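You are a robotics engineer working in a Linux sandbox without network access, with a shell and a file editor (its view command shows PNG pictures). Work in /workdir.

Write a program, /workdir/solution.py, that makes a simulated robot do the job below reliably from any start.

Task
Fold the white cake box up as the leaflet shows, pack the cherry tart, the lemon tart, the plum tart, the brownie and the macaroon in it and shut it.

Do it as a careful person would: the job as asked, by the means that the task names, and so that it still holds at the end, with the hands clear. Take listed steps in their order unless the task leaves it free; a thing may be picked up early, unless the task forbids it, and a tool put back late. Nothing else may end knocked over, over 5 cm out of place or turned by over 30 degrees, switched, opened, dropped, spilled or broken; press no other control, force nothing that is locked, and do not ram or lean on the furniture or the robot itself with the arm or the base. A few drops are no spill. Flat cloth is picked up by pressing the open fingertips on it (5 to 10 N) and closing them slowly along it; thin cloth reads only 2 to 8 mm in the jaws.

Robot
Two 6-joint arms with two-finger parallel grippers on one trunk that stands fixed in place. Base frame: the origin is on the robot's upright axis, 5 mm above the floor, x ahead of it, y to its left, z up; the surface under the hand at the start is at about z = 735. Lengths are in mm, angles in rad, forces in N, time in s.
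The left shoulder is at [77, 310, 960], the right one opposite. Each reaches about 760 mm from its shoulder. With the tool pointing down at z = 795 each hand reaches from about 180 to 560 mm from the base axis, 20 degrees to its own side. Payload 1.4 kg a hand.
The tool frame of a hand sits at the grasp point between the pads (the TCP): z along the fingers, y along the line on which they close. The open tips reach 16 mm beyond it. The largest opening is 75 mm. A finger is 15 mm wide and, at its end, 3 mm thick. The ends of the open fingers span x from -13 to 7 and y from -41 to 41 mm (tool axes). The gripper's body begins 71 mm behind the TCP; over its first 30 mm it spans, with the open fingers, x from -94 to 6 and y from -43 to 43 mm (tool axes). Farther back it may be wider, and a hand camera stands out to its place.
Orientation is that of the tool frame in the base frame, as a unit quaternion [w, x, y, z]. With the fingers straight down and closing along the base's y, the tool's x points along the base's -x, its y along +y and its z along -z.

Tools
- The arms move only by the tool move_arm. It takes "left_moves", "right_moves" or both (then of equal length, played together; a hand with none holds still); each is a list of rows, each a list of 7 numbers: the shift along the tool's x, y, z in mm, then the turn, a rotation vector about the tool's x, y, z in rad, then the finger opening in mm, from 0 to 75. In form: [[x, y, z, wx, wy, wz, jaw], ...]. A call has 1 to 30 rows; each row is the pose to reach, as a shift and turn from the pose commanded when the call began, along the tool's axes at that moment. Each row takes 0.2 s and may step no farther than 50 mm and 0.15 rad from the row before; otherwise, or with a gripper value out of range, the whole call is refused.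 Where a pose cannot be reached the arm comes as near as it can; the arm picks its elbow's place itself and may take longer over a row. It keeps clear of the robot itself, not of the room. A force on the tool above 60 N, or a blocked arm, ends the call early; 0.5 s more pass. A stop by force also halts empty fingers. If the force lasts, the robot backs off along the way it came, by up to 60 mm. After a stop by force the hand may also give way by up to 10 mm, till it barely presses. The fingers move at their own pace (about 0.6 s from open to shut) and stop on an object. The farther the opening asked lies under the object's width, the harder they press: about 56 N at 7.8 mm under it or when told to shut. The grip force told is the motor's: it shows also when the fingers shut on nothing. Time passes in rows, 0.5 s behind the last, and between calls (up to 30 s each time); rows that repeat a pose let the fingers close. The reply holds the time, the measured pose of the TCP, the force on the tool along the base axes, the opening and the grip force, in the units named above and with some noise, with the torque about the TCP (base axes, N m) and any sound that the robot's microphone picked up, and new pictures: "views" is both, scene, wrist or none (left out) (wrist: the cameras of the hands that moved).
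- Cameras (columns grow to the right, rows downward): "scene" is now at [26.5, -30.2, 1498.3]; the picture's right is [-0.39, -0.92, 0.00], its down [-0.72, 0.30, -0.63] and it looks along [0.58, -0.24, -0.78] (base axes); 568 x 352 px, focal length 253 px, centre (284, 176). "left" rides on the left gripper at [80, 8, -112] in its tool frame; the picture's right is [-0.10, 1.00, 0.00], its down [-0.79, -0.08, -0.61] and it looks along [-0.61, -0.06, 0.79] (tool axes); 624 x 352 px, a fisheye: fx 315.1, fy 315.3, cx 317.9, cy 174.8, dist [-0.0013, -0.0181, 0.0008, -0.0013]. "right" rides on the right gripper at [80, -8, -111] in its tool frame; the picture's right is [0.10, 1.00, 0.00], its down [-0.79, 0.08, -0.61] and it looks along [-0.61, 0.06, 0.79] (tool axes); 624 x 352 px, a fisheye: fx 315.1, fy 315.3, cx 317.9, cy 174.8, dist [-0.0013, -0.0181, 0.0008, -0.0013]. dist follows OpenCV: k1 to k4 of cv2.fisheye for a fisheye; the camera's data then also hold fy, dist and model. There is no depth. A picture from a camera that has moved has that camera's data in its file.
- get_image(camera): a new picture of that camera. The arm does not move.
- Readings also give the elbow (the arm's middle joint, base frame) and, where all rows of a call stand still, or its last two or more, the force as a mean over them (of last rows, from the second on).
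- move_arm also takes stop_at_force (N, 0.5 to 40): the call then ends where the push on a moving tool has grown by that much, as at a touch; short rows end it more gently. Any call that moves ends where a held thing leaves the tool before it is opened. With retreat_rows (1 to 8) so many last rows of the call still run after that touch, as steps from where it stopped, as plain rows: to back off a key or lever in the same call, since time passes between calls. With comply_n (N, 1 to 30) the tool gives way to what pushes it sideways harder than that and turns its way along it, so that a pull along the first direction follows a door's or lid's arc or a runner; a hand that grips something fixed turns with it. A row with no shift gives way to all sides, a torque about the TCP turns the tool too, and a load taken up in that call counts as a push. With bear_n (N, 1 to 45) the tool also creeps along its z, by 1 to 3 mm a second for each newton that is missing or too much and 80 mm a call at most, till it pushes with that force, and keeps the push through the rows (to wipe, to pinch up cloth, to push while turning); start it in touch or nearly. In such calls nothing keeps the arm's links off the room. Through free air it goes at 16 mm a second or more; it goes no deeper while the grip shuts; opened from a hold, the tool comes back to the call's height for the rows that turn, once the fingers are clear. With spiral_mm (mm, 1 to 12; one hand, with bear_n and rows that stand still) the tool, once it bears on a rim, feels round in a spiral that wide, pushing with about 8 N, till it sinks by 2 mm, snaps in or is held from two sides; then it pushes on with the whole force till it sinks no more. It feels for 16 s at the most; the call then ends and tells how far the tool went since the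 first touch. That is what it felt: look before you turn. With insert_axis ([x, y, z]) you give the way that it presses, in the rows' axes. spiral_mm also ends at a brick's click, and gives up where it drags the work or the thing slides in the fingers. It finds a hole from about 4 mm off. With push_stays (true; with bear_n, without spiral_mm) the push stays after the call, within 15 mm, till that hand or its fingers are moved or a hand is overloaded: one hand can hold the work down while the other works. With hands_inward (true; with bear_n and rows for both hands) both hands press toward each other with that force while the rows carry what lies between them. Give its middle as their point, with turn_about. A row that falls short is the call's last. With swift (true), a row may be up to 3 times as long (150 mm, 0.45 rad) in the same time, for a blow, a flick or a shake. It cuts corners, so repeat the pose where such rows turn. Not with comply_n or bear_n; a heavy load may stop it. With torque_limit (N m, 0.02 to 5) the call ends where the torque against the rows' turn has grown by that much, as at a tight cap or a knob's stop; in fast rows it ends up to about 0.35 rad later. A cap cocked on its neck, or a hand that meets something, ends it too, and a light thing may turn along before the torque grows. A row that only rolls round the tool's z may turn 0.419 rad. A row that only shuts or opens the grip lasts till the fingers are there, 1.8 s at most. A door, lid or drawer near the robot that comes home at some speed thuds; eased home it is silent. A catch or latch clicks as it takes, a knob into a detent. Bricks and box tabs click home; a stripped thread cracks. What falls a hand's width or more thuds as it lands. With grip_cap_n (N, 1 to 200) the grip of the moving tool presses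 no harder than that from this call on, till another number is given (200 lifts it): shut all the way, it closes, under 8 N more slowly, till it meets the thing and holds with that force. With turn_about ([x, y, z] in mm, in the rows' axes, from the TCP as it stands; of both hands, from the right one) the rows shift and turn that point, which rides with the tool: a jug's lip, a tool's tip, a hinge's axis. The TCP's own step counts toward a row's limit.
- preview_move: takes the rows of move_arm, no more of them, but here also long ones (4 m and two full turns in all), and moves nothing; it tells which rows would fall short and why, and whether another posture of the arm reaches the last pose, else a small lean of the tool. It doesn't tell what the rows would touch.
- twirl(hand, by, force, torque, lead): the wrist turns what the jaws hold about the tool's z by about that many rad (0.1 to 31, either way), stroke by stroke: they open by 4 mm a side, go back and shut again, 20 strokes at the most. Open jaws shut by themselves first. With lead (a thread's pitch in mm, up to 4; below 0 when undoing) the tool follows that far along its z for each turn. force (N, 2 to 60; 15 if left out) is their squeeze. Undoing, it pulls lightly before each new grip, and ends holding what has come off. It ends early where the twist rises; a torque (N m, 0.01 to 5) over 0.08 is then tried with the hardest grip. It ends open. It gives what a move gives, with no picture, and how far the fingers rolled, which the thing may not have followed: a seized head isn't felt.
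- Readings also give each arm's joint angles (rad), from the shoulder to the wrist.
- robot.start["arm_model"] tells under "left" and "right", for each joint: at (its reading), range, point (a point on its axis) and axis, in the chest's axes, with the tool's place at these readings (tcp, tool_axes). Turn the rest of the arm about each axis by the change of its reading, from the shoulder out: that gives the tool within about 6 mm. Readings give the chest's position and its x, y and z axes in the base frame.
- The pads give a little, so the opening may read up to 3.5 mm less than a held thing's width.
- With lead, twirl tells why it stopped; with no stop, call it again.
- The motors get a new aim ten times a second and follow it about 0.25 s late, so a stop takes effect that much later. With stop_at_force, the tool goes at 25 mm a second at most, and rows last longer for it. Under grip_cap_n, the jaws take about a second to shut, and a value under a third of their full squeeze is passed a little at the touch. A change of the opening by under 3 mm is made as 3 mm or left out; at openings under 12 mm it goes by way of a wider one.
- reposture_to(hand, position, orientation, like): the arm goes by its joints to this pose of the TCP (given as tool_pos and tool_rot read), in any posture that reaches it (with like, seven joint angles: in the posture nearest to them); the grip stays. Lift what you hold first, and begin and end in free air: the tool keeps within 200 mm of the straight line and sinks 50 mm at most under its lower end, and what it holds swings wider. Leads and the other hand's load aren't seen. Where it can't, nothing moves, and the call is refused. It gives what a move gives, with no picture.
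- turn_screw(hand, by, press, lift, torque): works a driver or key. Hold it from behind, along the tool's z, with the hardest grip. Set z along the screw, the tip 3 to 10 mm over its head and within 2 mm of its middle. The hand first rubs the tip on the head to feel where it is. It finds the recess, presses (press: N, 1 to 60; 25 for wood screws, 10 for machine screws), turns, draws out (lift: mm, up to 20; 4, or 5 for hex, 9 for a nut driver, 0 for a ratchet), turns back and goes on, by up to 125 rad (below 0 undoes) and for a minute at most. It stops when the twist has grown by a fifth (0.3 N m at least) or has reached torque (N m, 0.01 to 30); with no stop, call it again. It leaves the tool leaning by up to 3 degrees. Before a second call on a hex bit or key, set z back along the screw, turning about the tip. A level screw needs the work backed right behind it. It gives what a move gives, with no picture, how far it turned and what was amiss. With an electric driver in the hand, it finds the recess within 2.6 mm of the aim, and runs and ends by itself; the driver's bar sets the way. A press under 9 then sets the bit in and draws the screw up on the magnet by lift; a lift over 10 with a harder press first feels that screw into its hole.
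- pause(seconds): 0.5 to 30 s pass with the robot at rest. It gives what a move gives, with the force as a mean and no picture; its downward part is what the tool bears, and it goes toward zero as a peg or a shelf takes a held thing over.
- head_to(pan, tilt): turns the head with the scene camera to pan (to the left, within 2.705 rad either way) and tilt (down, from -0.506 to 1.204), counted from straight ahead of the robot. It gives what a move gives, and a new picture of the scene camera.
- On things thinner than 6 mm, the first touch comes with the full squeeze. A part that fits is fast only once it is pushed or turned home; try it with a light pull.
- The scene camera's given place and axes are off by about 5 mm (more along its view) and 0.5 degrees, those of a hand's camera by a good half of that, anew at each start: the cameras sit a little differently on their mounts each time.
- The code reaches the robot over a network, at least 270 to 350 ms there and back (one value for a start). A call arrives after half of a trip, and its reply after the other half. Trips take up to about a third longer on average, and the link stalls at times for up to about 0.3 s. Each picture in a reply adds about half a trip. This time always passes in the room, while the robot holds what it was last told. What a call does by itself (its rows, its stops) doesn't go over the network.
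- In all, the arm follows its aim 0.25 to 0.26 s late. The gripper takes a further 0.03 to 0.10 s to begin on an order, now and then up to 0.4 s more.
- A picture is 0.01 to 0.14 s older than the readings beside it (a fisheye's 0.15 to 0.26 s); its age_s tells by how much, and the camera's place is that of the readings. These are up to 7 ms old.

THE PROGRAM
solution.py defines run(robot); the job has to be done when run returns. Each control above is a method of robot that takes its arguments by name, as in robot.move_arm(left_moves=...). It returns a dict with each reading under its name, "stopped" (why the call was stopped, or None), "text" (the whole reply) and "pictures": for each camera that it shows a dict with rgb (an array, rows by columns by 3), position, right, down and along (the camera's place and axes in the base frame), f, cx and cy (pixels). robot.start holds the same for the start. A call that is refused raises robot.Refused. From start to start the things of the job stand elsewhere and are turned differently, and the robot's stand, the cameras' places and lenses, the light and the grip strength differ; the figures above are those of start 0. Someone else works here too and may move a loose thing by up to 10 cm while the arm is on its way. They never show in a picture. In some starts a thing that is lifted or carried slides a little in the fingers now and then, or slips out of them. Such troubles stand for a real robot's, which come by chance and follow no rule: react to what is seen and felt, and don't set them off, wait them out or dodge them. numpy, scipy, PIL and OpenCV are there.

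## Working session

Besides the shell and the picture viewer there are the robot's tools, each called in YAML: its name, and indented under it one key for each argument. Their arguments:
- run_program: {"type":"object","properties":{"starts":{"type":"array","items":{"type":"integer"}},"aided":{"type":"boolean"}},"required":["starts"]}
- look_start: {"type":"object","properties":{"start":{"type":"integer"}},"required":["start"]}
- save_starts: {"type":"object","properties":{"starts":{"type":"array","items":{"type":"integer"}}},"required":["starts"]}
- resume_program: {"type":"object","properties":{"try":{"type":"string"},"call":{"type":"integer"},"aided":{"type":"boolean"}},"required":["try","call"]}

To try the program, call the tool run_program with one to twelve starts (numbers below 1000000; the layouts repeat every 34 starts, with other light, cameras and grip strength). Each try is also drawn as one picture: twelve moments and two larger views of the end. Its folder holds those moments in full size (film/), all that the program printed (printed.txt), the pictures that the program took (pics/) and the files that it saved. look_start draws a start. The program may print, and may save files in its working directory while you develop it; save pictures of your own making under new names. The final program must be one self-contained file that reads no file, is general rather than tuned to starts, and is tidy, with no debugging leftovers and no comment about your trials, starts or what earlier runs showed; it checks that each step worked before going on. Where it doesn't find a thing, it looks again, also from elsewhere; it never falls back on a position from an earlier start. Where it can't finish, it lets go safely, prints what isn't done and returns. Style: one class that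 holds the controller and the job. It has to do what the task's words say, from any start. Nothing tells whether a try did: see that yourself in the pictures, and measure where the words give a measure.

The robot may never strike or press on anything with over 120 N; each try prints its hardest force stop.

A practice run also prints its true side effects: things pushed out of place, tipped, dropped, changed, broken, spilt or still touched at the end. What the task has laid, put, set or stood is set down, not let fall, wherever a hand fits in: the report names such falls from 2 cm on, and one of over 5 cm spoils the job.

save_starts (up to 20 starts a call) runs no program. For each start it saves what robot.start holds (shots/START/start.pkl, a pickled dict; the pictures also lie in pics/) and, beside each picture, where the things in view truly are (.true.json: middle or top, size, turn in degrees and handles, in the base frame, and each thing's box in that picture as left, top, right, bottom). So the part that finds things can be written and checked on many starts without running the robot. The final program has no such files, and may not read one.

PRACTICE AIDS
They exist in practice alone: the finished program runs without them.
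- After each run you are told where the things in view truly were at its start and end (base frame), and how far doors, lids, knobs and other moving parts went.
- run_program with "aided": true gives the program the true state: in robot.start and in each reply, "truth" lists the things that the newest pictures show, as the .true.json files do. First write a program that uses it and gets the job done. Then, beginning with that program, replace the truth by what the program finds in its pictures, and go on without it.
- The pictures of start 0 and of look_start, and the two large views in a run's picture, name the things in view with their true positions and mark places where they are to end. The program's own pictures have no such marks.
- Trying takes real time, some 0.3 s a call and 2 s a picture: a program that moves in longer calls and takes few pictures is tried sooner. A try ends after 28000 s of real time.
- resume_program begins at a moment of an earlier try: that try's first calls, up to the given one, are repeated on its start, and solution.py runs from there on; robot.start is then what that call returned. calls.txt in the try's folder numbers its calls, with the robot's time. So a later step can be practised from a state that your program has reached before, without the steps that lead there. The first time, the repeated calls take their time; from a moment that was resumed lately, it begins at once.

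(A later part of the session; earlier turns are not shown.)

run_program:
  starts: [22,20,67,28]
  aided: true

```text
start 22: the program crashed; ended at 267 s after 142 calls; force stops 0; side effects: plum tart broken; brownie broken; macaroon broken; cherry tart was let fall 2 cm into its place; plum tart was let fall 2 cm into its place; picture: runs/136_start22/film.png
truly, at the start (base frame, mm): white cake box middle [452.0, 43.0, 740.0], turned 165.0 degrees; cherry tart middle [435.0, 278.0, 761.0], turned -17.0 degrees; white cake box inside top [452.0, 41.0, 741.0], turned 165.0 degrees; lemon tart middle [358.0, 302.0, 761.0], turned 20.0 degrees; plum tart middle [282.0, 326.0, 761.0], turned 57.0 degrees; brownie middle [423.0, 360.0, 762.0], turned -9.0 degrees; macaroon middle [337.0, 387.0, 763.0], turned -17.0 degrees; white cake box right side middle [339.0, 73.0, 740.0], turned to 0.0 degrees (shut 90.0, open 0.0); white cake box right back ear middle [312.0, -30.0, 740.0], turned to 0.0 degrees (shut 90.0, open 0.0); cooling board middle [369.0, 337.0, 744.0], turned 73.0 degrees; white cake box right front ear middle [367.0, 178.0, 740.0], turned to 0.0 degrees (shut 90.0, open 0.0); white cake box right lid wing middle [294.0, -135.0, 740.0], turned to 0.0 degrees (shut 90.0, open 0.0); white cake box back wall middle [425.0, -61.0, 740.0], turned to -0.0 degrees (shut 90.0, open 0.0); white cake box front wall middle [479.0, 147.0, 740.0], turned to -0.0 degrees (shut 90.0, open 0.0); white cake box lid middle [399.0, -159.0, 740.0], turned to 0.0 degrees (shut 90.0, open 0.0); white cake box wall top middle [485.0, 170.0, 740.0], turned to -0.0 degrees (shut 90.0, open 0.0)
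truly, at the end (base frame, mm): white cake box middle [452.0, 43.0, 740.0], turned 165.0 degrees; cherry tart middle [446.0, 270.0, 761.0], turned -10.0 degrees; white cake box inside top [452.0, 41.0, 741.0], turned 165.0 degrees; lemon tart middle [358.0, 304.0, 761.0], turned 20.0 degrees; plum tart middle [300.0, 325.0, 771.0], turned 81.0 degrees; brownie middle [424.0, 365.0, 762.0], turned -11.0 degrees; macaroon middle [339.0, 389.0, 763.0], turned -17.0 degrees; cooling board middle [369.0, 337.0, 744.0], turned 73.0 degrees; white cake box right front ear middle [367.0, 178.0, 740.0], turned to 0.0 degrees (shut 90.0, open 0.0); white cake box inner wall middle [491.0, 193.0, 740.0], turned to 0.0 degrees (shut 90.0, open 0.0); white cake box wall top middle [485.0, 170.0, 740.0], turned to -0.0 degrees (shut 90.0, open 0.0); white cake box front wall middle [479.0, 147.0, 740.0], turned to -0.0 degrees (shut 90.0, open 0.0); white cake box right side middle [339.0, 73.0, 740.0], turned to 0.0 degrees (shut 90.0, open 0.0); white cake box lid flap middle [374.0, -254.0, 740.0], turned to 0.0 degrees (shut 90.0, open 0.0); white cake box left front ear middle [593.0, 119.0, 740.0], turned to 0.0 degrees (shut 90.0, open 0.0); white cake box right back ear middle [312.0, -30.0, 740.0], turned to 0.0 degrees (shut 90.0, open 0.0)
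truly, parts that move: white cake box right side turns from 90 (shut) to 0 (open) degrees: 0 at the start, 0 to 0 on the way, 0 at the end; white cake box right back ear turns from 90 (shut) to 0 (open) degrees: 0 at the start, 0 to 0 on the way, 0 at the end; white cake box right front ear turns from 90 (shut) to 0 (open) degrees: 0 at the start, 0 to 0 on the way, 0 at the end; white cake box right lid wing turns from 90 (shut) to 0 (open) degrees: 0 at the start, 0 to 0 on the way, 0 at the end; white cake box back wall turns from 90 (shut) to 0 (open) degrees: -0 at the start, -0 to -0 on the way, -0 at the end; white cake box front wall turns from 90 (shut) to 0 (open) degrees: -0 at the start, -0 to -0 on the way, -0 at the end; white cake box lid turns from 90 (shut) to 0 (open) degrees: 0 at the start, 0 to 0 on the way, 0 at the end; white cake box wall top turns from 90 (shut) to 0 (open) degrees: -0 at the start, -0 to -0 on the way, -0 at the end
Traceback (most recent call last):
  File "solution.py", line 2227, in run
    s.say('END t',round(s.reading['t']),'cpu',round(time.process_time())); s.save(); return s
                                                                           ~~~~~~^^
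  File "solution.py", line 2222, in save
    if not FAKE(s): s.log.append(('end',{},dict(pre=s.state(),n=s.ncall+1))); pickle.dump(s.log,open('log.pkl','wb'))
                                                                              ~~~~~~~~~~~^^^^^^^^^^^^^^^^^^^^^^^^^^^^
AttributeError: Can't get local object 'exp.<locals>.<lambda>'

start 20: the program crashed; ended at 192 s after 90 calls; force stops 0; side effects: none; picture: runs/136_start20/film.png
truly, at the start (base frame, mm): white cake box middle [417.0, -49.0, 747.0], turned -174.0 degrees; cherry tart middle [408.0, 350.0, 768.0], turned 107.0 degrees; white cake box inside top [418.0, -50.0, 749.0], turned -174.0 degrees; lemon tart middle [430.0, 273.0, 768.0], turned 144.0 degrees; plum tart middle [453.0, 196.0, 768.0], turned -179.0 degrees; brownie middle [346.0, 294.0, 770.0], turned 115.0 degrees; macaroon middle [372.0, 208.0, 770.0], turned 107.0 degrees; white cake box right front ear middle [290.0, 47.0, 747.0], turned to 0.0 degrees (shut 90.0, open 0.0); white cake box right side middle [301.0, -61.0, 747.0], turned to 0.0 degrees (shut 90.0, open 0.0); white cake box front wall middle [406.0, 58.0, 747.0], turned to -0.0 degrees (shut 90.0, open 0.0); white cake box wall top middle [404.0, 82.0, 747.0], turned to -0.0 degrees (shut 90.0, open 0.0); white cake box right back ear middle [312.0, -167.0, 747.0], turned to 0.0 degrees (shut 90.0, open 0.0); cooling board middle [395.0, 262.0, 752.0], turned -163.0 degrees; white cake box inner wall middle [401.0, 105.0, 747.0], turned to 0.0 degrees (shut 90.0, open 0.0); white cake box back wall middle [429.0, -155.0, 747.0], turned to -0.0 degrees (shut 90.0, open 0.0); white cake box left front ear middle [522.0, 72.0, 747.0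], turned to 0.0 degrees (shut 90.0, open 0.0)
truly, at the end (base frame, mm): white cake box middle [417.0, -49.0, 747.0], turned -174.0 degrees; cherry tart middle [407.0, 351.0, 768.0], turned 107.0 degrees; white cake box inside top [418.0, -50.0, 749.0], turned -174.0 degrees; lemon tart middle [430.0, 274.0, 768.0], turned 144.0 degrees; plum tart middle [455.0, 195.0, 768.0], turned 176.0 degrees; brownie middle [348.0, 296.0, 770.0], turned 116.0 degrees; macaroon middle [375.0, 209.0, 770.0], turned 107.0 degrees; cooling board middle [395.0, 262.0, 752.0], turned -163.0 degrees; white cake box inner wall middle [401.0, 105.0, 747.0], turned to 0.0 degrees (shut 90.0, open 0.0); white cake box wall top middle [404.0, 82.0, 747.0], turned to -0.0 degrees (shut 90.0, open 0.0); white cake box front wall middle [406.0, 58.0, 747.0], turned to -0.0 degrees (shut 90.0, open 0.0); white cake box right front ear middle [290.0, 47.0, 747.0], turned to 0.0 degrees (shut 90.0, open 0.0); white cake box left front ear middle [522.0, 72.0, 747.0], turned to 0.0 degrees (shut 90.0, open 0.0); white cake box right side middle [301.0, -61.0, 747.0], turned to 0.0 degrees (shut 90.0, open 0.0); white cake box left side middle [534.0, -36.0, 747.0], turned to 0.0 degrees (shut 90.0, open 0.0); white cake box right lid wing middle [332.0, -271.0, 747.0], turned to 0.0 degrees (shut 90.0, open 0.0)
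truly, parts that move: white cake box right front ear turns from 90 (shut) to 0 (open) degrees: 0 at the start, 0 to 0 on the way, 0 at the end; white cake box right side turns from 90 (shut) to 0 (open) degrees: 0 at the start, 0 to 0 on the way, 0 at the end; white cake box front wall turns from 90 (shut) to 0 (open) degrees: -0 at the start, -0 to -0 on the way, -0 at the end; white cake box wall top turns from 90 (shut) to 0 (open) degrees: -0 at the start, -0 to -0 on the way, -0 at the end; white cake box right back ear turns from 90 (shut) to 0 (open) degrees: 0 at the start, 0 to 0 on the way, 0 at the end; white cake box inner wall turns from 90 (shut) to 0 (open) degrees: 0 at the start, 0 to 0 on the way, 0 at the end; white cake box back wall turns from 90 (shut) to 0 (open) degrees: -0 at the start, -0 to -0 on the way, -0 at the end; white cake box left front ear turns from 90 (shut) to 0 (open) degrees: 0 at the start, 0 to 0 on the way, 0 at the end
Traceback (most recent call last):
  File "solution.py", line 2227, in run
    s.say('END t',round(s.reading['t']),'cpu',round(time.process_time())); s.save(); return s
                                                                           ~~~~~~^^
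  File "solution.py", line 2222, in save
    if not FAKE(s): s.log.append(('end',{},dict(pre=s.state(),n=s.ncall+1))); pickle.dump(s.log,open('log.pkl','wb'))
                                                                              ~~~~~~~~~~~^^^^^^^^^^^^^^^^^^^^^^^^^^^^
AttributeError: Can't get local object 'exp.<locals>.<lambda>'

start 67: the program crashed; ended at 300 s after 140 calls; force stops 0; side effects: lemon tart broken; picture: runs/136_start67/film.png
truly, at the start (base frame, mm): white cake box middle [479.0, -208.0, 740.0], turned 158.0 degrees; cherry tart middle [729.0, 100.0, 761.0], turned 14.0 degrees; white cake box inside top [479.0, -209.0, 742.0], turned 158.0 degrees; lemon tart middle [651.0, 82.0, 761.0], turned 51.0 degrees; plum tart middle [573.0, 64.0, 761.0], turned 88.0 degrees; brownie middle [677.0, 164.0, 763.0], turned 22.0 degrees; macaroon middle [589.0, 144.0, 763.0], turned 14.0 degrees; white cake box right side middle [371.0, -163.0, 740.0], turned to 0.0 degrees (shut 90.0, open 0.0); white cake box right front ear middle [413.0, -63.0, 740.0], turned to 0.0 degrees (shut 90.0, open 0.0); white cake box right back ear middle [331.0, -262.0, 740.0], turned to 0.0 degrees (shut 90.0, open 0.0); white cake box front wall middle [520.0, -109.0, 740.0], turned to -0.0 degrees (shut 90.0, open 0.0); white cake box wall top middle [529.0, -87.0, 740.0], turned to -0.0 degrees (shut 90.0, open 0.0); white cake box back wall middle [438.0, -307.0, 740.0], turned to -0.0 degrees (shut 90.0, open 0.0); white cake box inner wall middle [538.0, -65.0, 740.0], turned to 0.0 degrees (shut 90.0, open 0.0); white cake box right lid wing middle [299.0, -363.0, 740.0], turned to 0.0 degrees (shut 90.0, open 0.0); white cake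 box lid middle [399.0, -401.0, 740.0], turned to 0.0 degrees (shut 90.0, open 0.0)
truly, at the end (base frame, mm): white cake box middle [479.0, -208.0, 740.0], turned 158.0 degrees; cherry tart middle [703.0, 98.0, 761.0], turned 13.0 degrees; white cake box inside top [479.0, -209.0, 742.0], turned 158.0 degrees; lemon tart middle [620.0, 77.0, 761.0], turned 50.0 degrees; plum tart middle [539.0, 58.0, 761.0], turned 88.0 degrees; brownie middle [644.0, 155.0, 763.0], turned 20.0 degrees; macaroon middle [559.0, 138.0, 763.0], turned 13.0 degrees; cooling board middle [614.0, 117.0, 745.0], turned 103.0 degrees; white cake box inner wall middle [538.0, -65.0, 740.0], turned to 0.0 degrees (shut 90.0, open 0.0); white cake box wall top middle [529.0, -87.0, 740.0], turned to -0.0 degrees (shut 90.0, open 0.0); white cake box right front ear middle [413.0, -63.0, 740.0], turned to 0.0 degrees (shut 90.0, open 0.0); white cake box front wall middle [520.0, -109.0, 740.0], turned to -0.0 degrees (shut 90.0, open 0.0); white cake box lid flap middle [362.0, -492.0, 740.0], turned to 0.0 degrees (shut 90.0, open 0.0); white cake box right lid wing middle [299.0, -363.0, 740.0], turned to 0.0 degrees (shut 90.0, open 0.0); white cake box left front ear middle [629.0, -152.0, 740.0], turned to 0.0 degrees (shut 90.0, open 0.0); white cake box lid middle [399.0, -401.0, 740.0], turned to 0.0 degrees (shut 90.0, open 0.0)
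truly, parts that move: white cake box right side turns from 90 (shut) to 0 (open) degrees: 0 at the start, 0 to 0 on the way, 0 at the end; white cake box right front ear turns from 90 (shut) to 0 (open) degrees: 0 at the start, 0 to 0 on the way, 0 at the end; white cake box right back ear turns from 90 (shut) to 0 (open) degrees: 0 at the start, 0 to 0 on the way, 0 at the end; white cake box front wall turns from 90 (shut) to 0 (open) degrees: -0 at the start, -0 to -0 on the way, -0 at the end; white cake box wall top turns from 90 (shut) to 0 (open) degrees: -0 at the start, -0 to -0 on the way, -0 at the end; white cake box back wall turns from 90 (shut) to 0 (open) degrees: -0 at the start, -0 to -0 on the way, -0 at the end; white cake box inner wall turns from 90 (shut) to 0 (open) degrees: 0 at the start, 0 to 0 on the way, 0 at the end; white cake box right lid wing turns from 90 (shut) to 0 (open) degrees: 0 at the start, 0 to 0 on the way, 0 at the end
Traceback (most recent call last):
  File "solution.py", line 2227, in run
    s.say('END t',round(s.reading['t']),'cpu',round(time.process_time())); s.save(); return s
                                                                           ~~~~~~^^
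  File "solution.py", line 2222, in save
    if not FAKE(s): s.log.append(('end',{},dict(pre=s.state(),n=s.ncall+1))); pickle.dump(s.log,open('log.pkl','wb'))
                                                                              ~~~~~~~~~~~^^^^^^^^^^^^^^^^^^^^^^^^^^^^
AttributeError: Can't get local object 'exp.<locals>.<lambda>'

start 28: the program crashed; ended at 274 s after 134 calls; force stops 0; side effects: cherry tart broken; lemon tart broken; plum tart broken; picture: runs/136_start28/film.png
truly, at the start (base frame, mm): white cake box middle [420.0, -83.0, 749.0], turned -165.0 degrees; cherry tart middle [314.0, 300.0, 771.0], turned 163.0 degrees; white cake box inside top [421.0, -85.0, 751.0], turned -165.0 degrees; lemon tart middle [390.0, 276.0, 771.0], turned -160.0 degrees; plum tart middle [466.0, 252.0, 771.0], turned -123.0 degrees; brownie middle [325.0, 218.0, 772.0], turned 171.0 degrees; macaroon middle [411.0, 191.0, 772.0], turned 163.0 degrees; white cake box right front ear middle [279.0, -9.0, 749.0], turned to 0.0 degrees (shut 90.0, open 0.0); cooling board middle [379.0, 241.0, 754.0], turned -107.0 degrees; white cake box right side middle [307.0, -114.0, 749.0], turned to 0.0 degrees (shut 90.0, open 0.0); white cake box front wall middle [392.0, 21.0, 749.0], turned to -0.0 degrees (shut 90.0, open 0.0); white cake box wall top middle [386.0, 44.0, 749.0], turned to -0.0 degrees (shut 90.0, open 0.0); white cake box inner wall middle [379.0, 66.0, 749.0], turned to 0.0 degrees (shut 90.0, open 0.0); white cake box right back ear middle [336.0, -217.0, 749.0], turned to 0.0 degrees (shut 90.0, open 0.0); white cake box left front ear middle [504.0, 53.0, 749.0], turned to 0.0 degrees (shut 90.0, open 0.0); white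 cake box back wall middle [449.0, -186.0, 749.0], turned to -0.0 degrees (shut 90.0, open 0.0)
truly, at the end (base frame, mm): white cake box middle [420.0, -83.0, 749.0], turned -165.0 degrees; cherry tart middle [316.0, 317.0, 769.0], turned 163.0 degrees; white cake box inside top [421.0, -85.0, 751.0], turned -165.0 degrees; lemon tart middle [388.0, 279.0, 771.0], turned -157.0 degrees; plum tart middle [470.0, 253.0, 767.0], turned -121.0 degrees; brownie middle [321.0, 220.0, 772.0], turned 170.0 degrees; macaroon middle [413.0, 192.0, 772.0], turned 163.0 degrees; cooling board middle [380.0, 241.0, 754.0], turned -107.0 degrees; white cake box inner wall middle [379.0, 66.0, 749.0], turned to 0.0 degrees (shut 90.0, open 0.0); white cake box wall top middle [386.0, 44.0, 749.0], turned to -0.0 degrees (shut 90.0, open 0.0); white cake box left front ear middle [504.0, 53.0, 749.0], turned to 0.0 degrees (shut 90.0, open 0.0); white cake box front wall middle [392.0, 21.0, 749.0], turned to -0.0 degrees (shut 90.0, open 0.0); white cake box right front ear middle [279.0, -9.0, 749.0], turned to 0.0 degrees (shut 90.0, open 0.0); white cake box left side middle [533.0, -52.0, 749.0], turned to 0.0 degrees (shut 90.0, open 0.0); white cake box right lid wing middle [373.0, -316.0, 749.0], turned to 0.0 degrees (shut 90.0, open 0.0); white cake box right side middle [307.0, -114.0, 749.0], turned to 0.0 degrees (shut 90.0, open 0.0)
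truly, parts that move: white cake box right front ear turns from 90 (shut) to 0 (open) degrees: 0 at the start, 0 to 0 on the way, 0 at the end; white cake box right side turns from 90 (shut) to 0 (open) degrees: 0 at the start, 0 to 0 on the way, 0 at the end; white cake box front wall turns from 90 (shut) to 0 (open) degrees: -0 at the start, -0 to -0 on the way, -0 at the end; white cake box wall top turns from 90 (shut) to 0 (open) degrees: -0 at the start, -0 to -0 on the way, -0 at the end; white cake box inner wall turns from 90 (shut) to 0 (open) degrees: 0 at the start, 0 to 0 on the way, 0 at the end; white cake box right back ear turns from 90 (shut) to 0 (open) degrees: 0 at the start, 0 to 0 on the way, 0 at the end; white cake box left front ear turns from 90 (shut) to 0 (open) degrees: 0 at the start, 0 to 0 on the way, 0 at the end; white cake box back wall turns from 90 (shut) to 0 (open) degrees: -0 at the start, -0 to -0 on the way, -0 at the end
Traceback (most recent call last):
  File "solution.py", line 2227, in run
    s.say('END t',round(s.reading['t']),'cpu',round(time.process_time())); s.save(); return s
                                                                           ~~~~~~^^
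  File "solution.py", line 2222, in save
    if not FAKE(s): s.log.append(('end',{},dict(pre=s.state(),n=s.ncall+1))); pickle.dump(s.log,open('log.pkl','wb'))
                                                                              ~~~~~~~~~~~^^^^^^^^^^^^^^^^^^^^^^^^^^^^
AttributeError: Can't get local object 'exp.<locals>.<lambda>'
```

```bash
cd /workdir && grep -hE '@|FAIL|EXC|END' runs/136_*/notes.txt | sed 's/\.0\([],]\)/\1/g; s/, /,/g' | cut -c1-260
```

```text
 22 @ cher l 25 [408,350,768] 47-0.1:0.1 46+0.2:0.0 45+0.2:1.5 44-0.8:5.0* -> 43.2 4.7 [407,351,822] 0
 37 @ lemo l 25 [430,273,768] 47+0.2:0.0 46+0.2:0.0 45+0.2:0.3 44-1.1:4.0* -> 42.9 4.5 [431,273,818] 0
 54 @ plum l 25 [453,196,768] 47-0.1:0.0 46-0.1:0.3 45+0.2:0.5 44-2.1:7.4* -> 44.9 0.0 [452,196,768] 0
 72 @ brow l 25 [346,294,770] 41+0.2:0.1 40+0.3:0.7 39+0.3:1.2 38-0.7:2.8* 37-1.0:4.6* -> 36.0 4.6 [348,295,831] 0
 88 @ maca l 25 [372,208,770] 43-0.1:0.0 42-0.1:0.0 41+0.2:0.9 40-0.4:9.0* -> 39.6 9.0 [375,209,828] 0
 90 END t 191 cpu 9
 28 @ cher l 25 [435,278,761] 47-0.1:0.0 46+0.0:0.1 45+0.0:0.1 44+0.1:0.3* 43-1.8:0.5* 42-1.3:0.8* 41-6.2:17.3 -> 40.7 0.1 [435,279,761] 0
 57 @ lemo l 25 [358,302,761] 47-0.5:0.0 46-0.2:0.4 45-0.2:0.3 44-0.1:0.3* 43-0.1:0.0* 42+0.0:0.2* 41-0.1:0.0* 40-0.3:0.1* 39-0.8:0.8* 38-1.7:1.7* -> 36.3 1.1 [356,305,805] 0
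 84 @ plum l 25 [282,326,761] 47+0.3:0.1 46+0.4:0.1 45+1.0:0.1 44-0.1:0.3* 43-0.1:0.9* 42+0.0:0.6* 41-1.7:1.2* 40-1.4:1.1* 39-1.2:1.4* 38-1.7:2.0* -> 37.8 0.0 [285,326,761] 0
112 @ brow l 25 [423,360,762] 41+0.0:0.1 40+0.3:0.8 39+1.3:0.0 38+0.4:0.1 37-1.1:0.5* 36+0.1:0.8 35-1.8:1.2 34-1.3:1.3* 33-1.5:1.5 32-0.3:1.0 -> 32.3 2.5 [422,365,820] 1
140 @ maca l 25 [337,386,763] 43+0.3:0.0 42+0.4:0.0 41+0.0:0.0 40+0.1:0.1 39+0.1:0.1 38-0.6:0.0 37-0.3:0.1 36-0.1:1.5 35+0.3:2.6 34+0.4:6.2 -> 34.4 6.9 [339,389,813] 0
142 END t 267 cpu 10
 34 @ cher l 25 [314,300,771] 47+0.1:0.1 46+0.2:0.5 45-2.2:1.0 44+0.0:0.7* 43+0.1:0.8* 42-1.7:0.6 41-0.7:1.1* 40-2.2:1.7* 39-1.8:0.9* 38-2.0:2.0* -> 37.5 0.0 [314,303,771] 0
 63 @ lemo l 25 [390,276,771] 47-0.5:0.0 46-0.4:0.3 45-0.4:0.8 44-0.3:0.4* 43-0.2:0.2* 42-0.1:0.6* 41-1.9:0.7* 40-1.6:0.6* 39+0.1:0.0* 38-2.4:5.9* -> 38.1 0.9 [389,279,813] 1
 92 @ plum l 25 [466,251,771] 47+0.1:0.0 46+0.2:0.1 45+0.3:0.0 44+1.0:0.2 43-1.1:0.4* 42+0.2:1.1* 41-0.1:0.1* 40-1.6:1.1* 39-1.5:0.6* 38-2.0:0.7* -> 38.4 0.1 [461,253,771] 0
115 @ brow l 25 [326,218,772] 41+0.5:0.0 40+0.3:0.1 39-1.8:2.0 38-1.1:2.5 37+0.2:2.2 36-0.7:3.9* -> 35.3 4.3 [324,220,825] 1
132 @ maca l 25 [411,191,772] 43+0.4:0.0 42+0.5:0.1 41+0.5:0.3 40-1.2:3.8 -> 38.8 3.7 [410,192,817] 0
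134 END t 274 cpu 10
 40 @ cher l 52 [700,99,761] 47+0.0:0.0 46+0.0:0.1 45+0.1:0.1 44+0.1:0.6* 43-1.8:2.2* 42-1.7:2.4* 41-1.1:1.8* 40-1.4:2.8* 39-1.4:4.4* -> 37.6 5.5 [700,99,813] 1
 69 @ lemo l 35 [622,82,761] 47-0.4:0.1 46-0.2:0.1 45-0.1:0.8 44+0.1:0.4* 43+0.3:1.0 42+0.0:0.2* 41+0.2:0.0* 40-1.1:1.5* 39+0.1:1.3 38-0.4:0.1* -> 37.8 0.6 [617,79,803] 1
 94 @ plum l 25 [544,64,761] 47-0.2:0.0 46-0.2:0.3 45-0.1:0.0 44+0.1:0.7* 43+0.3:0.9 42-1.9:2.7* 41-1.3:2.9* 40-0.7:3.4* -> 39.3 3.2 [536,60,805] 1
121 @ brow l 35 [649,164,763] 41+0.4:0.0 40+0.3:0.1 39+0.5:0.0 38+1.3:0.1 37+0.0:0.1* 36+0.1:0.5 35+0.3:1.1 34-1.7:2.5 33-0.9:3.5 -> 31.9 3.8 [644,156,822] 1
138 @ maca l 25 [561,144,763] 43+0.0:0.1 42+0.0:0.0 41+0.2:0.6 40-1.4:4.7* -> 38.6 4.2 [558,138,818] 0
140 END t 300 cpu 11
```

```bash
cd /workdir && sed -i "s/if k not in('robot','log','rims','skin','hulls','goal','reading','lines')}/if k not in('robot','log','rims','skin','hulls','goal','reading','lines') and not callable(v)}/" dev/dbg.py && dev/mk.sh && cat > /tmp/t.py <<'E'
import sys; sys.path.insert(0,'/workdir/dev')
from ov import *
import cv2
ims=[]
for run,n,h in (('135_start75',237,'left'),('135_start28',264,'left'),('135_start28',252,'left'),('135_start57',253,'left'),('134_start20',305,'left'),('134_start22',320,'left')):
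    L=load(run); s,r,e=at(L,n); im=r['pictures'][h]['rgb'][105:215,250:380]; im=cv2.resize(im,None,fx=3.5,fy=3.5,interpolation=cv2.INTER_CUBIC)
    im=(255*(im/255.)**.65).astype(np.uint8); cv2.putText(im,f"{run[9:]} w{r[h+'_gripper_width']} g{r[h+'_grasp_force']}",(5,20),0,.6,(0,255,0),2); ims.append(im)
cv2.imwrite('/tmp/a.png',np.vstack([np.hstack(ims[:3]),np.hstack(ims[3:])])[...,::-1])
E
rm -f /tmp/*.png; python3 /tmp/t.py
```

```text
(no output)
```

View /tmp/a.png

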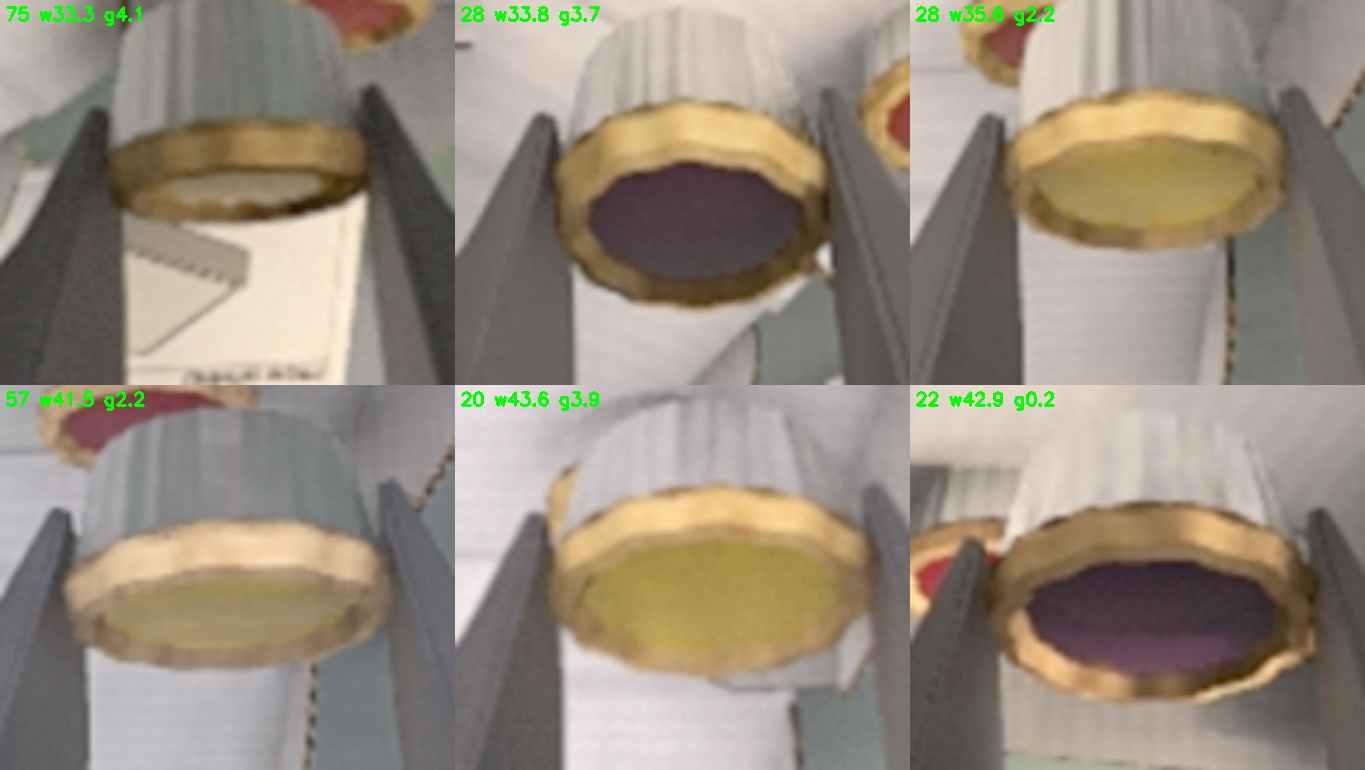

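```bash
cd /workdir && cat > dev/e_grip.py <<'E'
def jaws(s,h,jaw,rows=1,cap=200,**k):
    s.goal[h]=s.goal[h]._replace(jaw=float(jaw)); t=s.reading['t']
    r=s.call('move_arm',grip_cap_n=cap,**{h+'_moves':[[0.]*6+[float(jaw)]]*rows},**k)
    return f"{r[h+'_gripper_width']:.0f}:{r[h+'_grasp_force']}"+'*'*bool(r['stopped']),r['t']-t
def exp(s):
    s.survey(); s.draw_board()
    s.berth=lambda hand: np.r_[400,60*(1 if hand=='left' else -1),s.x[2]+50]
    done=[]
    def set_jaws(h,jaw,rows):
        if kind in done: return
        done.append(kind)
        for cap,wide in ((1,24),(1,5),(2.5,24),(2.5,5)):
            out=[];ts=[]
            for i in range(6):
                jaws(s,h,PASTRIES[kind].width+wide,6,cap); a,t=jaws(s,h,0,1 if i<2 else 9,cap); ts.append(round(t,1))
                if i<2: a+='>'+jaws(s,h,0,5,cap)[0]
                out.append(a)
            s.say('@',kind[:4],cap,wide,*out,ts[:2])
    s.set_jaws=set_jaws; s.holds=lambda *a: True
    for kind in ('cherry tart','brownie','macaroon'):
        try:
            h,start,end=s.take(kind)
            s.set_down(h,kind,start)
        except Trouble as t: s.failed('x',t)
E
dev/mk.sh dev/e_grip.py
```

```text
(no output)
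```

run_program:
  starts: [20,11,67]
  aided: true

```text
start 20: the program ran to its end; ended at 515 s after 197 calls; force stops 0; side effects: none; picture: runs/137_start20/film.png
truly, at the start (base frame, mm): white cake box middle [417.0, -49.0, 747.0], turned -174.0 degrees; cherry tart middle [408.0, 350.0, 768.0], turned 107.0 degrees; white cake box inside top [418.0, -50.0, 749.0], turned -174.0 degrees; lemon tart middle [430.0, 273.0, 768.0], turned 144.0 degrees; plum tart middle [453.0, 196.0, 768.0], turned -179.0 degrees; brownie middle [346.0, 294.0, 770.0], turned 115.0 degrees; macaroon middle [372.0, 208.0, 770.0], turned 107.0 degrees; white cake box right front ear middle [290.0, 47.0, 747.0], turned to 0.0 degrees (shut 90.0, open 0.0); white cake box right side middle [301.0, -61.0, 747.0], turned to 0.0 degrees (shut 90.0, open 0.0); white cake box front wall middle [406.0, 58.0, 747.0], turned to -0.0 degrees (shut 90.0, open 0.0); white cake box wall top middle [404.0, 82.0, 747.0], turned to -0.0 degrees (shut 90.0, open 0.0); white cake box right back ear middle [312.0, -167.0, 747.0], turned to 0.0 degrees (shut 90.0, open 0.0); cooling board middle [395.0, 262.0, 752.0], turned -163.0 degrees; white cake box inner wall middle [401.0, 105.0, 747.0], turned to 0.0 degrees (shut 90.0, open 0.0); white cake box back wall middle [429.0, -155.0, 747.0], turned to -0.0 degrees (shut 90.0, open 0.0); white cake box left front ear middle [522.0, 72.0, 747.0], turned to 0.0 degrees (shut 90.0, open 0.0)
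truly, at the end (base frame, mm): white cake box middle [417.0, -49.0, 747.0], turned -174.0 degrees; cherry tart middle [408.0, 351.0, 768.0], turned 106.0 degrees; white cake box inside top [418.0, -50.0, 749.0], turned -174.0 degrees; lemon tart middle [430.0, 273.0, 768.0], turned 144.0 degrees; plum tart middle [453.0, 196.0, 768.0], turned -179.0 degrees; brownie middle [345.0, 294.0, 770.0], turned 116.0 degrees; macaroon middle [370.0, 208.0, 770.0], turned 107.0 degrees; cooling board middle [395.0, 262.0, 752.0], turned -163.0 degrees; white cake box inner wall middle [401.0, 105.0, 747.0], turned to 0.0 degrees (shut 90.0, open 0.0); white cake box wall top middle [404.0, 82.0, 747.0], turned to -0.0 degrees (shut 90.0, open 0.0); white cake box front wall middle [406.0, 58.0, 747.0], turned to -0.0 degrees (shut 90.0, open 0.0); white cake box right front ear middle [290.0, 47.0, 747.0], turned to 0.0 degrees (shut 90.0, open 0.0); white cake box left front ear middle [522.0, 72.0, 747.0], turned to 0.0 degrees (shut 90.0, open 0.0); white cake box right side middle [301.0, -61.0, 747.0], turned to 0.0 degrees (shut 90.0, open 0.0); white cake box left side middle [534.0, -36.0, 747.0], turned to 0.0 degrees (shut 90.0, open 0.0); white cake box right lid wing middle [332.0, -271.0, 747.0], turned to 0.0 degrees (shut 90.0, open 0.0)
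truly, parts that move: white cake box right front ear turns from 90 (shut) to 0 (open) degrees: 0 at the start, 0 to 0 on the way, 0 at the end; white cake box right side turns from 90 (shut) to 0 (open) degrees: 0 at the start, 0 to 0 on the way, 0 at the end; white cake box front wall turns from 90 (shut) to 0 (open) degrees: -0 at the start, -0 to -0 on the way, -0 at the end; white cake box wall top turns from 90 (shut) to 0 (open) degrees: -0 at the start, -0 to -0 on the way, -0 at the end; white cake box right back ear turns from 90 (shut) to 0 (open) degrees: 0 at the start, 0 to 0 on the way, 0 at the end; white cake box inner wall turns from 90 (shut) to 0 (open) degrees: 0 at the start, 0 to 0 on the way, 0 at the end; white cake box back wall turns from 90 (shut) to 0 (open) degrees: -0 at the start, -0 to -0 on the way, -0 at the end; white cake box left front ear turns from 90 (shut) to 0 (open) degrees: 0 at the start, 0 to 0 on the way, 0 at the end

start 11: the program ran to its end; ended at 540 s after 198 calls; force stops 0; side effects: macaroon broken; picture: runs/137_start11/film.png
truly, at the start (base frame, mm): white cake box middle [515.0, -235.0, 741.0], turned 164.0 degrees; cherry tart middle [423.0, 113.0, 763.0], turned -157.0 degrees; white cake box inside top [514.0, -236.0, 743.0], turned 164.0 degrees; lemon tart middle [497.0, 143.0, 763.0], turned -120.0 degrees; plum tart middle [571.0, 173.0, 763.0], turned -83.0 degrees; brownie middle [484.0, 58.0, 764.0], turned -149.0 degrees; macaroon middle [567.0, 91.0, 764.0], turned -157.0 degrees; white cake box right side middle [402.0, -203.0, 741.0], turned to -0.0 degrees (shut 90.0, open 0.0); white cake box right front ear middle [432.0, -98.0, 741.0], turned to -0.0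 degrees (shut 90.0, open 0.0); white cake box right back ear middle [373.0, -305.0, 741.0], turned to 0.0 degrees (shut 90.0, open 0.0); white cake box front wall middle [544.0, -131.0, 741.0], turned to -0.0 degrees (shut 90.0, open 0.0); white cake box wall top middle [550.0, -108.0, 741.0], turned to 0.0 degrees (shut 90.0, open 0.0); white cake box inner wall middle [557.0, -86.0, 741.0], turned to 0.0 degrees (shut 90.0, open 0.0); white cake box back wall middle [485.0, -338.0, 741.0], turned to 0.0 degrees (shut 90.0, open 0.0); white cake box right lid wing middle [353.0, -409.0, 741.0], turned to 0.0 degrees (shut 90.0, open 0.0); cooling board middle [511.0, 109.0, 746.0], turned -67.0 degrees
truly, at the end (base frame, mm): white cake box middle [515.0, -235.0, 741.0], turned 164.0 degrees; cherry tart middle [425.0, 115.0, 763.0], turned -154.0 degrees; white cake box inside top [514.0, -236.0, 743.0], turned 164.0 degrees; lemon tart middle [498.0, 143.0, 763.0], turned -120.0 degrees; plum tart middle [572.0, 173.0, 763.0], turned -83.0 degrees; brownie middle [484.0, 58.0, 764.0], turned -150.0 degrees; macaroon middle [569.0, 94.0, 764.0], turned -163.0 degrees; cooling board middle [513.0, 109.0, 746.0], turned -67.0 degrees; white cake box inner wall middle [557.0, -86.0, 741.0], turned to 0.0 degrees (shut 90.0, open 0.0); white cake box wall top middle [550.0, -108.0, 741.0], turned to 0.0 degrees (shut 90.0, open 0.0); white cake box front wall middle [544.0, -131.0, 741.0], turned to -0.0 degrees (shut 90.0, open 0.0); white cake box right front ear middle [432.0, -98.0, 741.0], turned to -0.0 degrees (shut 90.0, open 0.0); white cake box right lid wing middle [353.0, -409.0, 741.0], turned to 0.0 degrees (shut 90.0, open 0.0); white cake box left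 front ear middle [657.0, -162.0, 741.0], turned to 0.0 degrees (shut 90.0, open 0.0); white cake box lid flap middle [431.0, -530.0, 741.0], turned to 0.0 degrees (shut 90.0, open 0.0); white cake box right back ear middle [373.0, -305.0, 741.0], turned to 0.0 degrees (shut 90.0, open 0.0)
truly, parts that move: white cake box right side turns from 90 (shut) to 0 (open) degrees: -0 at the start, -0 to -0 on the way, -0 at the end; white cake box right front ear turns from 90 (shut) to 0 (open) degrees: -0 at the start, -0 to -0 on the way, -0 at the end; white cake box right back ear turns from 90 (shut) to 0 (open) degrees: 0 at the start, 0 to 0 on the way, 0 at the end; white cake box front wall turns from 90 (shut) to 0 (open) degrees: -0 at the start, -0 to -0 on the way, -0 at the end; white cake box wall top turns from 90 (shut) to 0 (open) degrees: 0 at the start, 0 to 0 on the way, 0 at the end; white cake box inner wall turns from 90 (shut) to 0 (open) degrees: 0 at the start, 0 to 0 on the way, 0 at the end; white cake box back wall turns from 90 (shut) to 0 (open) degrees: 0 at the start, 0 to 0 on the way, 0 at the end; white cake box right lid wing turns from 90 (shut) to 0 (open) degrees: 0 at the start, 0 to 0 on the way, 0 at the end

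start 67: the program ran to its end; ended at 582 s after 208 calls; force stops 0; side effects: cherry tart broken; macaroon broken; picture: runs/137_start67/film.png
truly, at the start (base frame, mm): white cake box middle [479.0, -208.0, 740.0], turned 158.0 degrees; cherry tart middle [729.0, 100.0, 761.0], turned 14.0 degrees; white cake box inside top [479.0, -209.0, 742.0], turned 158.0 degrees; lemon tart middle [651.0, 82.0, 761.0], turned 51.0 degrees; plum tart middle [573.0, 64.0, 761.0], turned 88.0 degrees; brownie middle [677.0, 164.0, 763.0], turned 22.0 degrees; macaroon middle [589.0, 144.0, 763.0], turned 14.0 degrees; white cake box right side middle [371.0, -163.0, 740.0], turned to 0.0 degrees (shut 90.0, open 0.0); white cake box right front ear middle [413.0, -63.0, 740.0], turned to 0.0 degrees (shut 90.0, open 0.0); white cake box right back ear middle [331.0, -262.0, 740.0], turned to 0.0 degrees (shut 90.0, open 0.0); white cake box front wall middle [520.0, -109.0, 740.0], turned to -0.0 degrees (shut 90.0, open 0.0); white cake box wall top middle [529.0, -87.0, 740.0], turned to -0.0 degrees (shut 90.0, open 0.0); white cake box back wall middle [438.0, -307.0, 740.0], turned to -0.0 degrees (shut 90.0, open 0.0); white cake box inner wall middle [538.0, -65.0, 740.0], turned to 0.0 degrees (shut 90.0, open 0.0); white cake box right lid wing middle [299.0, -363.0, 740.0], turned to 0.0 degrees (shut 90.0, open 0.0); white cake box lid middle [399.0, -401.0, 740.0], turned to 0.0 degrees (shut 90.0, open 0.0)
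truly, at the end (base frame, mm): white cake box middle [479.0, -208.0, 740.0], turned 158.0 degrees; cherry tart middle [705.0, 118.0, 761.0], turned 16.0 degrees; white cake box inside top [479.0, -209.0, 742.0], turned 158.0 degrees; lemon tart middle [624.0, 95.0, 761.0], turned 53.0 degrees; plum tart middle [548.0, 74.0, 761.0], turned 90.0 degrees; brownie middle [649.0, 169.0, 763.0], turned 21.0 degrees; macaroon middle [556.0, 156.0, 763.0], turned 17.0 degrees; cooling board middle [614.0, 134.0, 745.0], turned 107.0 degrees; white cake box inner wall middle [538.0, -65.0, 740.0], turned to 0.0 degrees (shut 90.0, open 0.0); white cake box wall top middle [529.0, -87.0, 740.0], turned to -0.0 degrees (shut 90.0, open 0.0); white cake box right front ear middle [413.0, -63.0, 740.0], turned to 0.0 degrees (shut 90.0, open 0.0); white cake box front wall middle [520.0, -109.0, 740.0], turned to -0.0 degrees (shut 90.0, open 0.0); white cake box lid flap middle [362.0, -492.0, 740.0], turned to 0.0 degrees (shut 90.0, open 0.0); white cake box right lid wing middle [299.0, -363.0, 740.0], turned to 0.0 degrees (shut 90.0, open 0.0); white cake box lid middle [399.0, -401.0, 740.0], turned to 0.0 degrees (shut 90.0, open 0.0); white cake box left front ear middle [629.0, -152.0, 740.0], turned to 0.0 degrees (shut 90.0, open 0.0)
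truly, parts that move: white cake box right side turns from 90 (shut) to 0 (open) degrees: 0 at the start, 0 to 0 on the way, 0 at the end; white cake box right front ear turns from 90 (shut) to 0 (open) degrees: 0 at the start, 0 to 0 on the way, 0 at the end; white cake box right back ear turns from 90 (shut) to 0 (open) degrees: 0 at the start, 0 to 0 on the way, 0 at the end; white cake box front wall turns from 90 (shut) to 0 (open) degrees: -0 at the start, -0 to -0 on the way, -0 at the end; white cake box wall top turns from 90 (shut) to 0 (open) degrees: -0 at the start, -0 to -0 on the way, -0 at the end; white cake box back wall turns from 90 (shut) to 0 (open) degrees: -0 at the start, -0 to -0 on the way, -0 at the end; white cake box inner wall turns from 90 (shut) to 0 (open) degrees: 0 at the start, 0 to 0 on the way, 0 at the end; white cake box right lid wing turns from 90 (shut) to 0 (open) degrees: 0 at the start, 0 to 0 on the way, 0 at the end
```

```bash
cd /workdir && grep -hE '@|FAIL|EXC|END' runs/137_*/notes.txt | cut -c6-160
```

```text
 cher 1 24 41:4.1>41:2.9 44:0.9>44:1.2 43:0.7 43:1.1 43:1.1 44:0.9 [3.2, 2.6]
 cher 1 5 44:8.7>42:1.0 44:0.7>44:0.4 40:2.2 40:3.0 44:0.5 39:3.1 [1.3, 1.4]
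 cher 2.5 24 43:9.1>40:2.8 42:12.4>40:2.2 42:1.9 40:2.8 40:2.6 40:2.7 [2.6, 2.8]
 cher 2.5 5 42:2.2>41:1.9 42:11.4>39:3.5 39:4.7 38:4.2 39:3.5 41:2.0 [1.7, 1.5]
 brow 1 24 39:8.0>36:6.2 38:3.8>38:3.9 40:0.8 37:4.8 38:3.3 37:4.9 [2.4, 2.7]
 brow 1 5 39:2.3>39:2.4 39:1.4>39:1.8 38:2.1 39:1.4 40:1.0 39:0.9 [1.4, 1.4]
 brow 2.5 24 38:3.6>38:3.7 38:3.8>38:3.9 38:3.7 38:4.4 39:2.6 38:3.7 [2.7, 2.6]
 brow 2.5 5 36:7.1>36:5.7 39:1.5>39:1.7 38:2.8 37:4.6 37:3.8 38:2.6 [1.4, 1.2]
 maca 1 24 40:0.4>33:4.7 34:3.1>34:2.8 34:3.8 32:5.4 33:1.7 34:1.1 [2.8, 3.2]
 maca 1 5 32:2.3>32:2.6 32:2.1>33:2.3 32:2.9 33:2.4 32:3.9 33:2.0 [1.8, 2.0]
 maca 2.5 24 31:17.5>31:6.4 31:4.8>31:4.3 31:4.1 31:4.5 31:4.3 31:3.8 [3.7, 3.2]
 maca 2.5 5 32:1.1>30:5.4 30:4.3>30:4.8 31:4.4 30:5.3 30:3.9 30:4.1 [1.8, 2.2]
ND t 540 cpu 9
 cher 1 24 44:3.4>44:3.8 45:1.6>45:2.0 44:3.8 43:5.8 43:5.2 44:3.8 [2.6, 2.6]
 cher 1 5 45:1.1>45:1.8 45:0.7>45:1.2 46:0.6 46:0.6 44:2.6 45:1.0 [1.4, 1.4]
 cher 2.5 24 44:4.0>44:3.8 44:3.0>44:2.9 44:3.6 42:5.5 44:3.8 44:3.7 [2.6, 2.8]
 cher 2.5 5 45:1.4>45:1.8 44:10.2>42:7.0 45:1.5 43:6.3 45:2.0 42:6.1 [1.2, 1.2]
 brow 1 24 38:1.9>38:1.8 38:2.0>38:2.7 38:1.9 36:4.7 38:2.5 40:0.2 [2.6, 2.6]
 brow 1 5 38:2.2>38:2.1 38:1.3>38:1.7 36:5.2 39:1.1 38:1.8 39:0.6 [1.4, 1.4]
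 brow 2.5 24 38:2.5>38:2.1 37:2.7>37:2.0 37:3.6 38:2.3 38:2.8 38:2.4 [2.8, 2.6]
 brow 2.5 5 37:3.1>37:4.0 37:3.8>37:3.4 38:2.0 38:1.4 37:2.9 37:3.3 [1.6, 1.2]
 maca 1 24 41:3.2>41:3.2 40:18.1>40:5.1 41:1.6 40:4.9 40:4.5 40:4.9 [3.0, 2.6]
 maca 1 5 41:2.5>41:3.0 41:1.9>41:1.7 41:3.3 40:4.0 41:3.1 41:1.9 [1.4, 1.2]
 maca 2.5 24 40:5.3>40:5.3 40:6.0>40:6.3 40:5.9 40:5.2 40:5.5 40:4.9 [2.8, 3.3]
 maca 2.5 5 40:18.5>40:5.4 40:7.7>40:6.6 40:6.5 40:5.9 40:6.3 40:6.4 [1.4, 1.2]
ND t 514 cpu 9
 cher 1 24 43:0.5>43:1.1 42:3.9>42:1.5 43:1.2 43:0.5 43:1.2 42:1.9 [2.9, 2.7]
 cher 1 5 43:2.6>43:1.4 45:0.1>35:21.2 35:3.2 39:0.9 38:0.9 39:0.4 [1.3, 1.5]
 cher 2.5 24 38:1.7>34:4.8 37:6.1>36:2.1 36:2.8 36:1.6 36:2.3 37:2.2 [3.3, 3.2]
 cher 2.5 5 34:6.2>34:4.8 38:11.0>36:3.2 34:4.2 36:3.0 34:4.1 36:2.9 [2.3, 1.8]
 brow 1 24 37:3.9>36:2.0 38:1.4>38:1.0 36:2.1 37:1.8 38:1.9 36:2.4 [2.5, 2.6]
 brow 1 5 36:3.1>36:2.6 38:1.4>38:1.6 38:1.1 36:2.0 34:3.9 39:0.5 [1.5, 1.5]
 brow 2.5 24 37:1.7>33:5.5 35:6.1>34:3.6 34:4.2 34:4.4 34:4.1 34:3.9 [2.5, 2.7]
 brow 2.5 5 35:2.9>35:3.1 36:2.1>36:1.9 35:3.0 37:1.9 35:3.1 37:1.7 [1.8, 1.3]
 maca 1 24 39:1.7>39:2.1 40:1.6>40:1.0 40:1.2 39:1.9 39:1.5 40:1.0 [2.9, 2.7]
 maca 1 5 39:2.6>39:2.9 40:1.1>40:1.0 39:3.0 38:5.6 39:2.3 38:2.7 [1.7, 1.5]
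 maca 2.5 24 38:9.5>36:5.6 36:7.9>36:6.1 37:2.9 36:3.7 35:6.8 36:3.2 [2.7, 2.9]
 maca 2.5 5 36:3.8>36:3.9 35:6.5>35:6.1 36:2.9 36:3.4 36:3.8 35:6.5 [1.6, 2.0]
ND t 581 cpu 10
```

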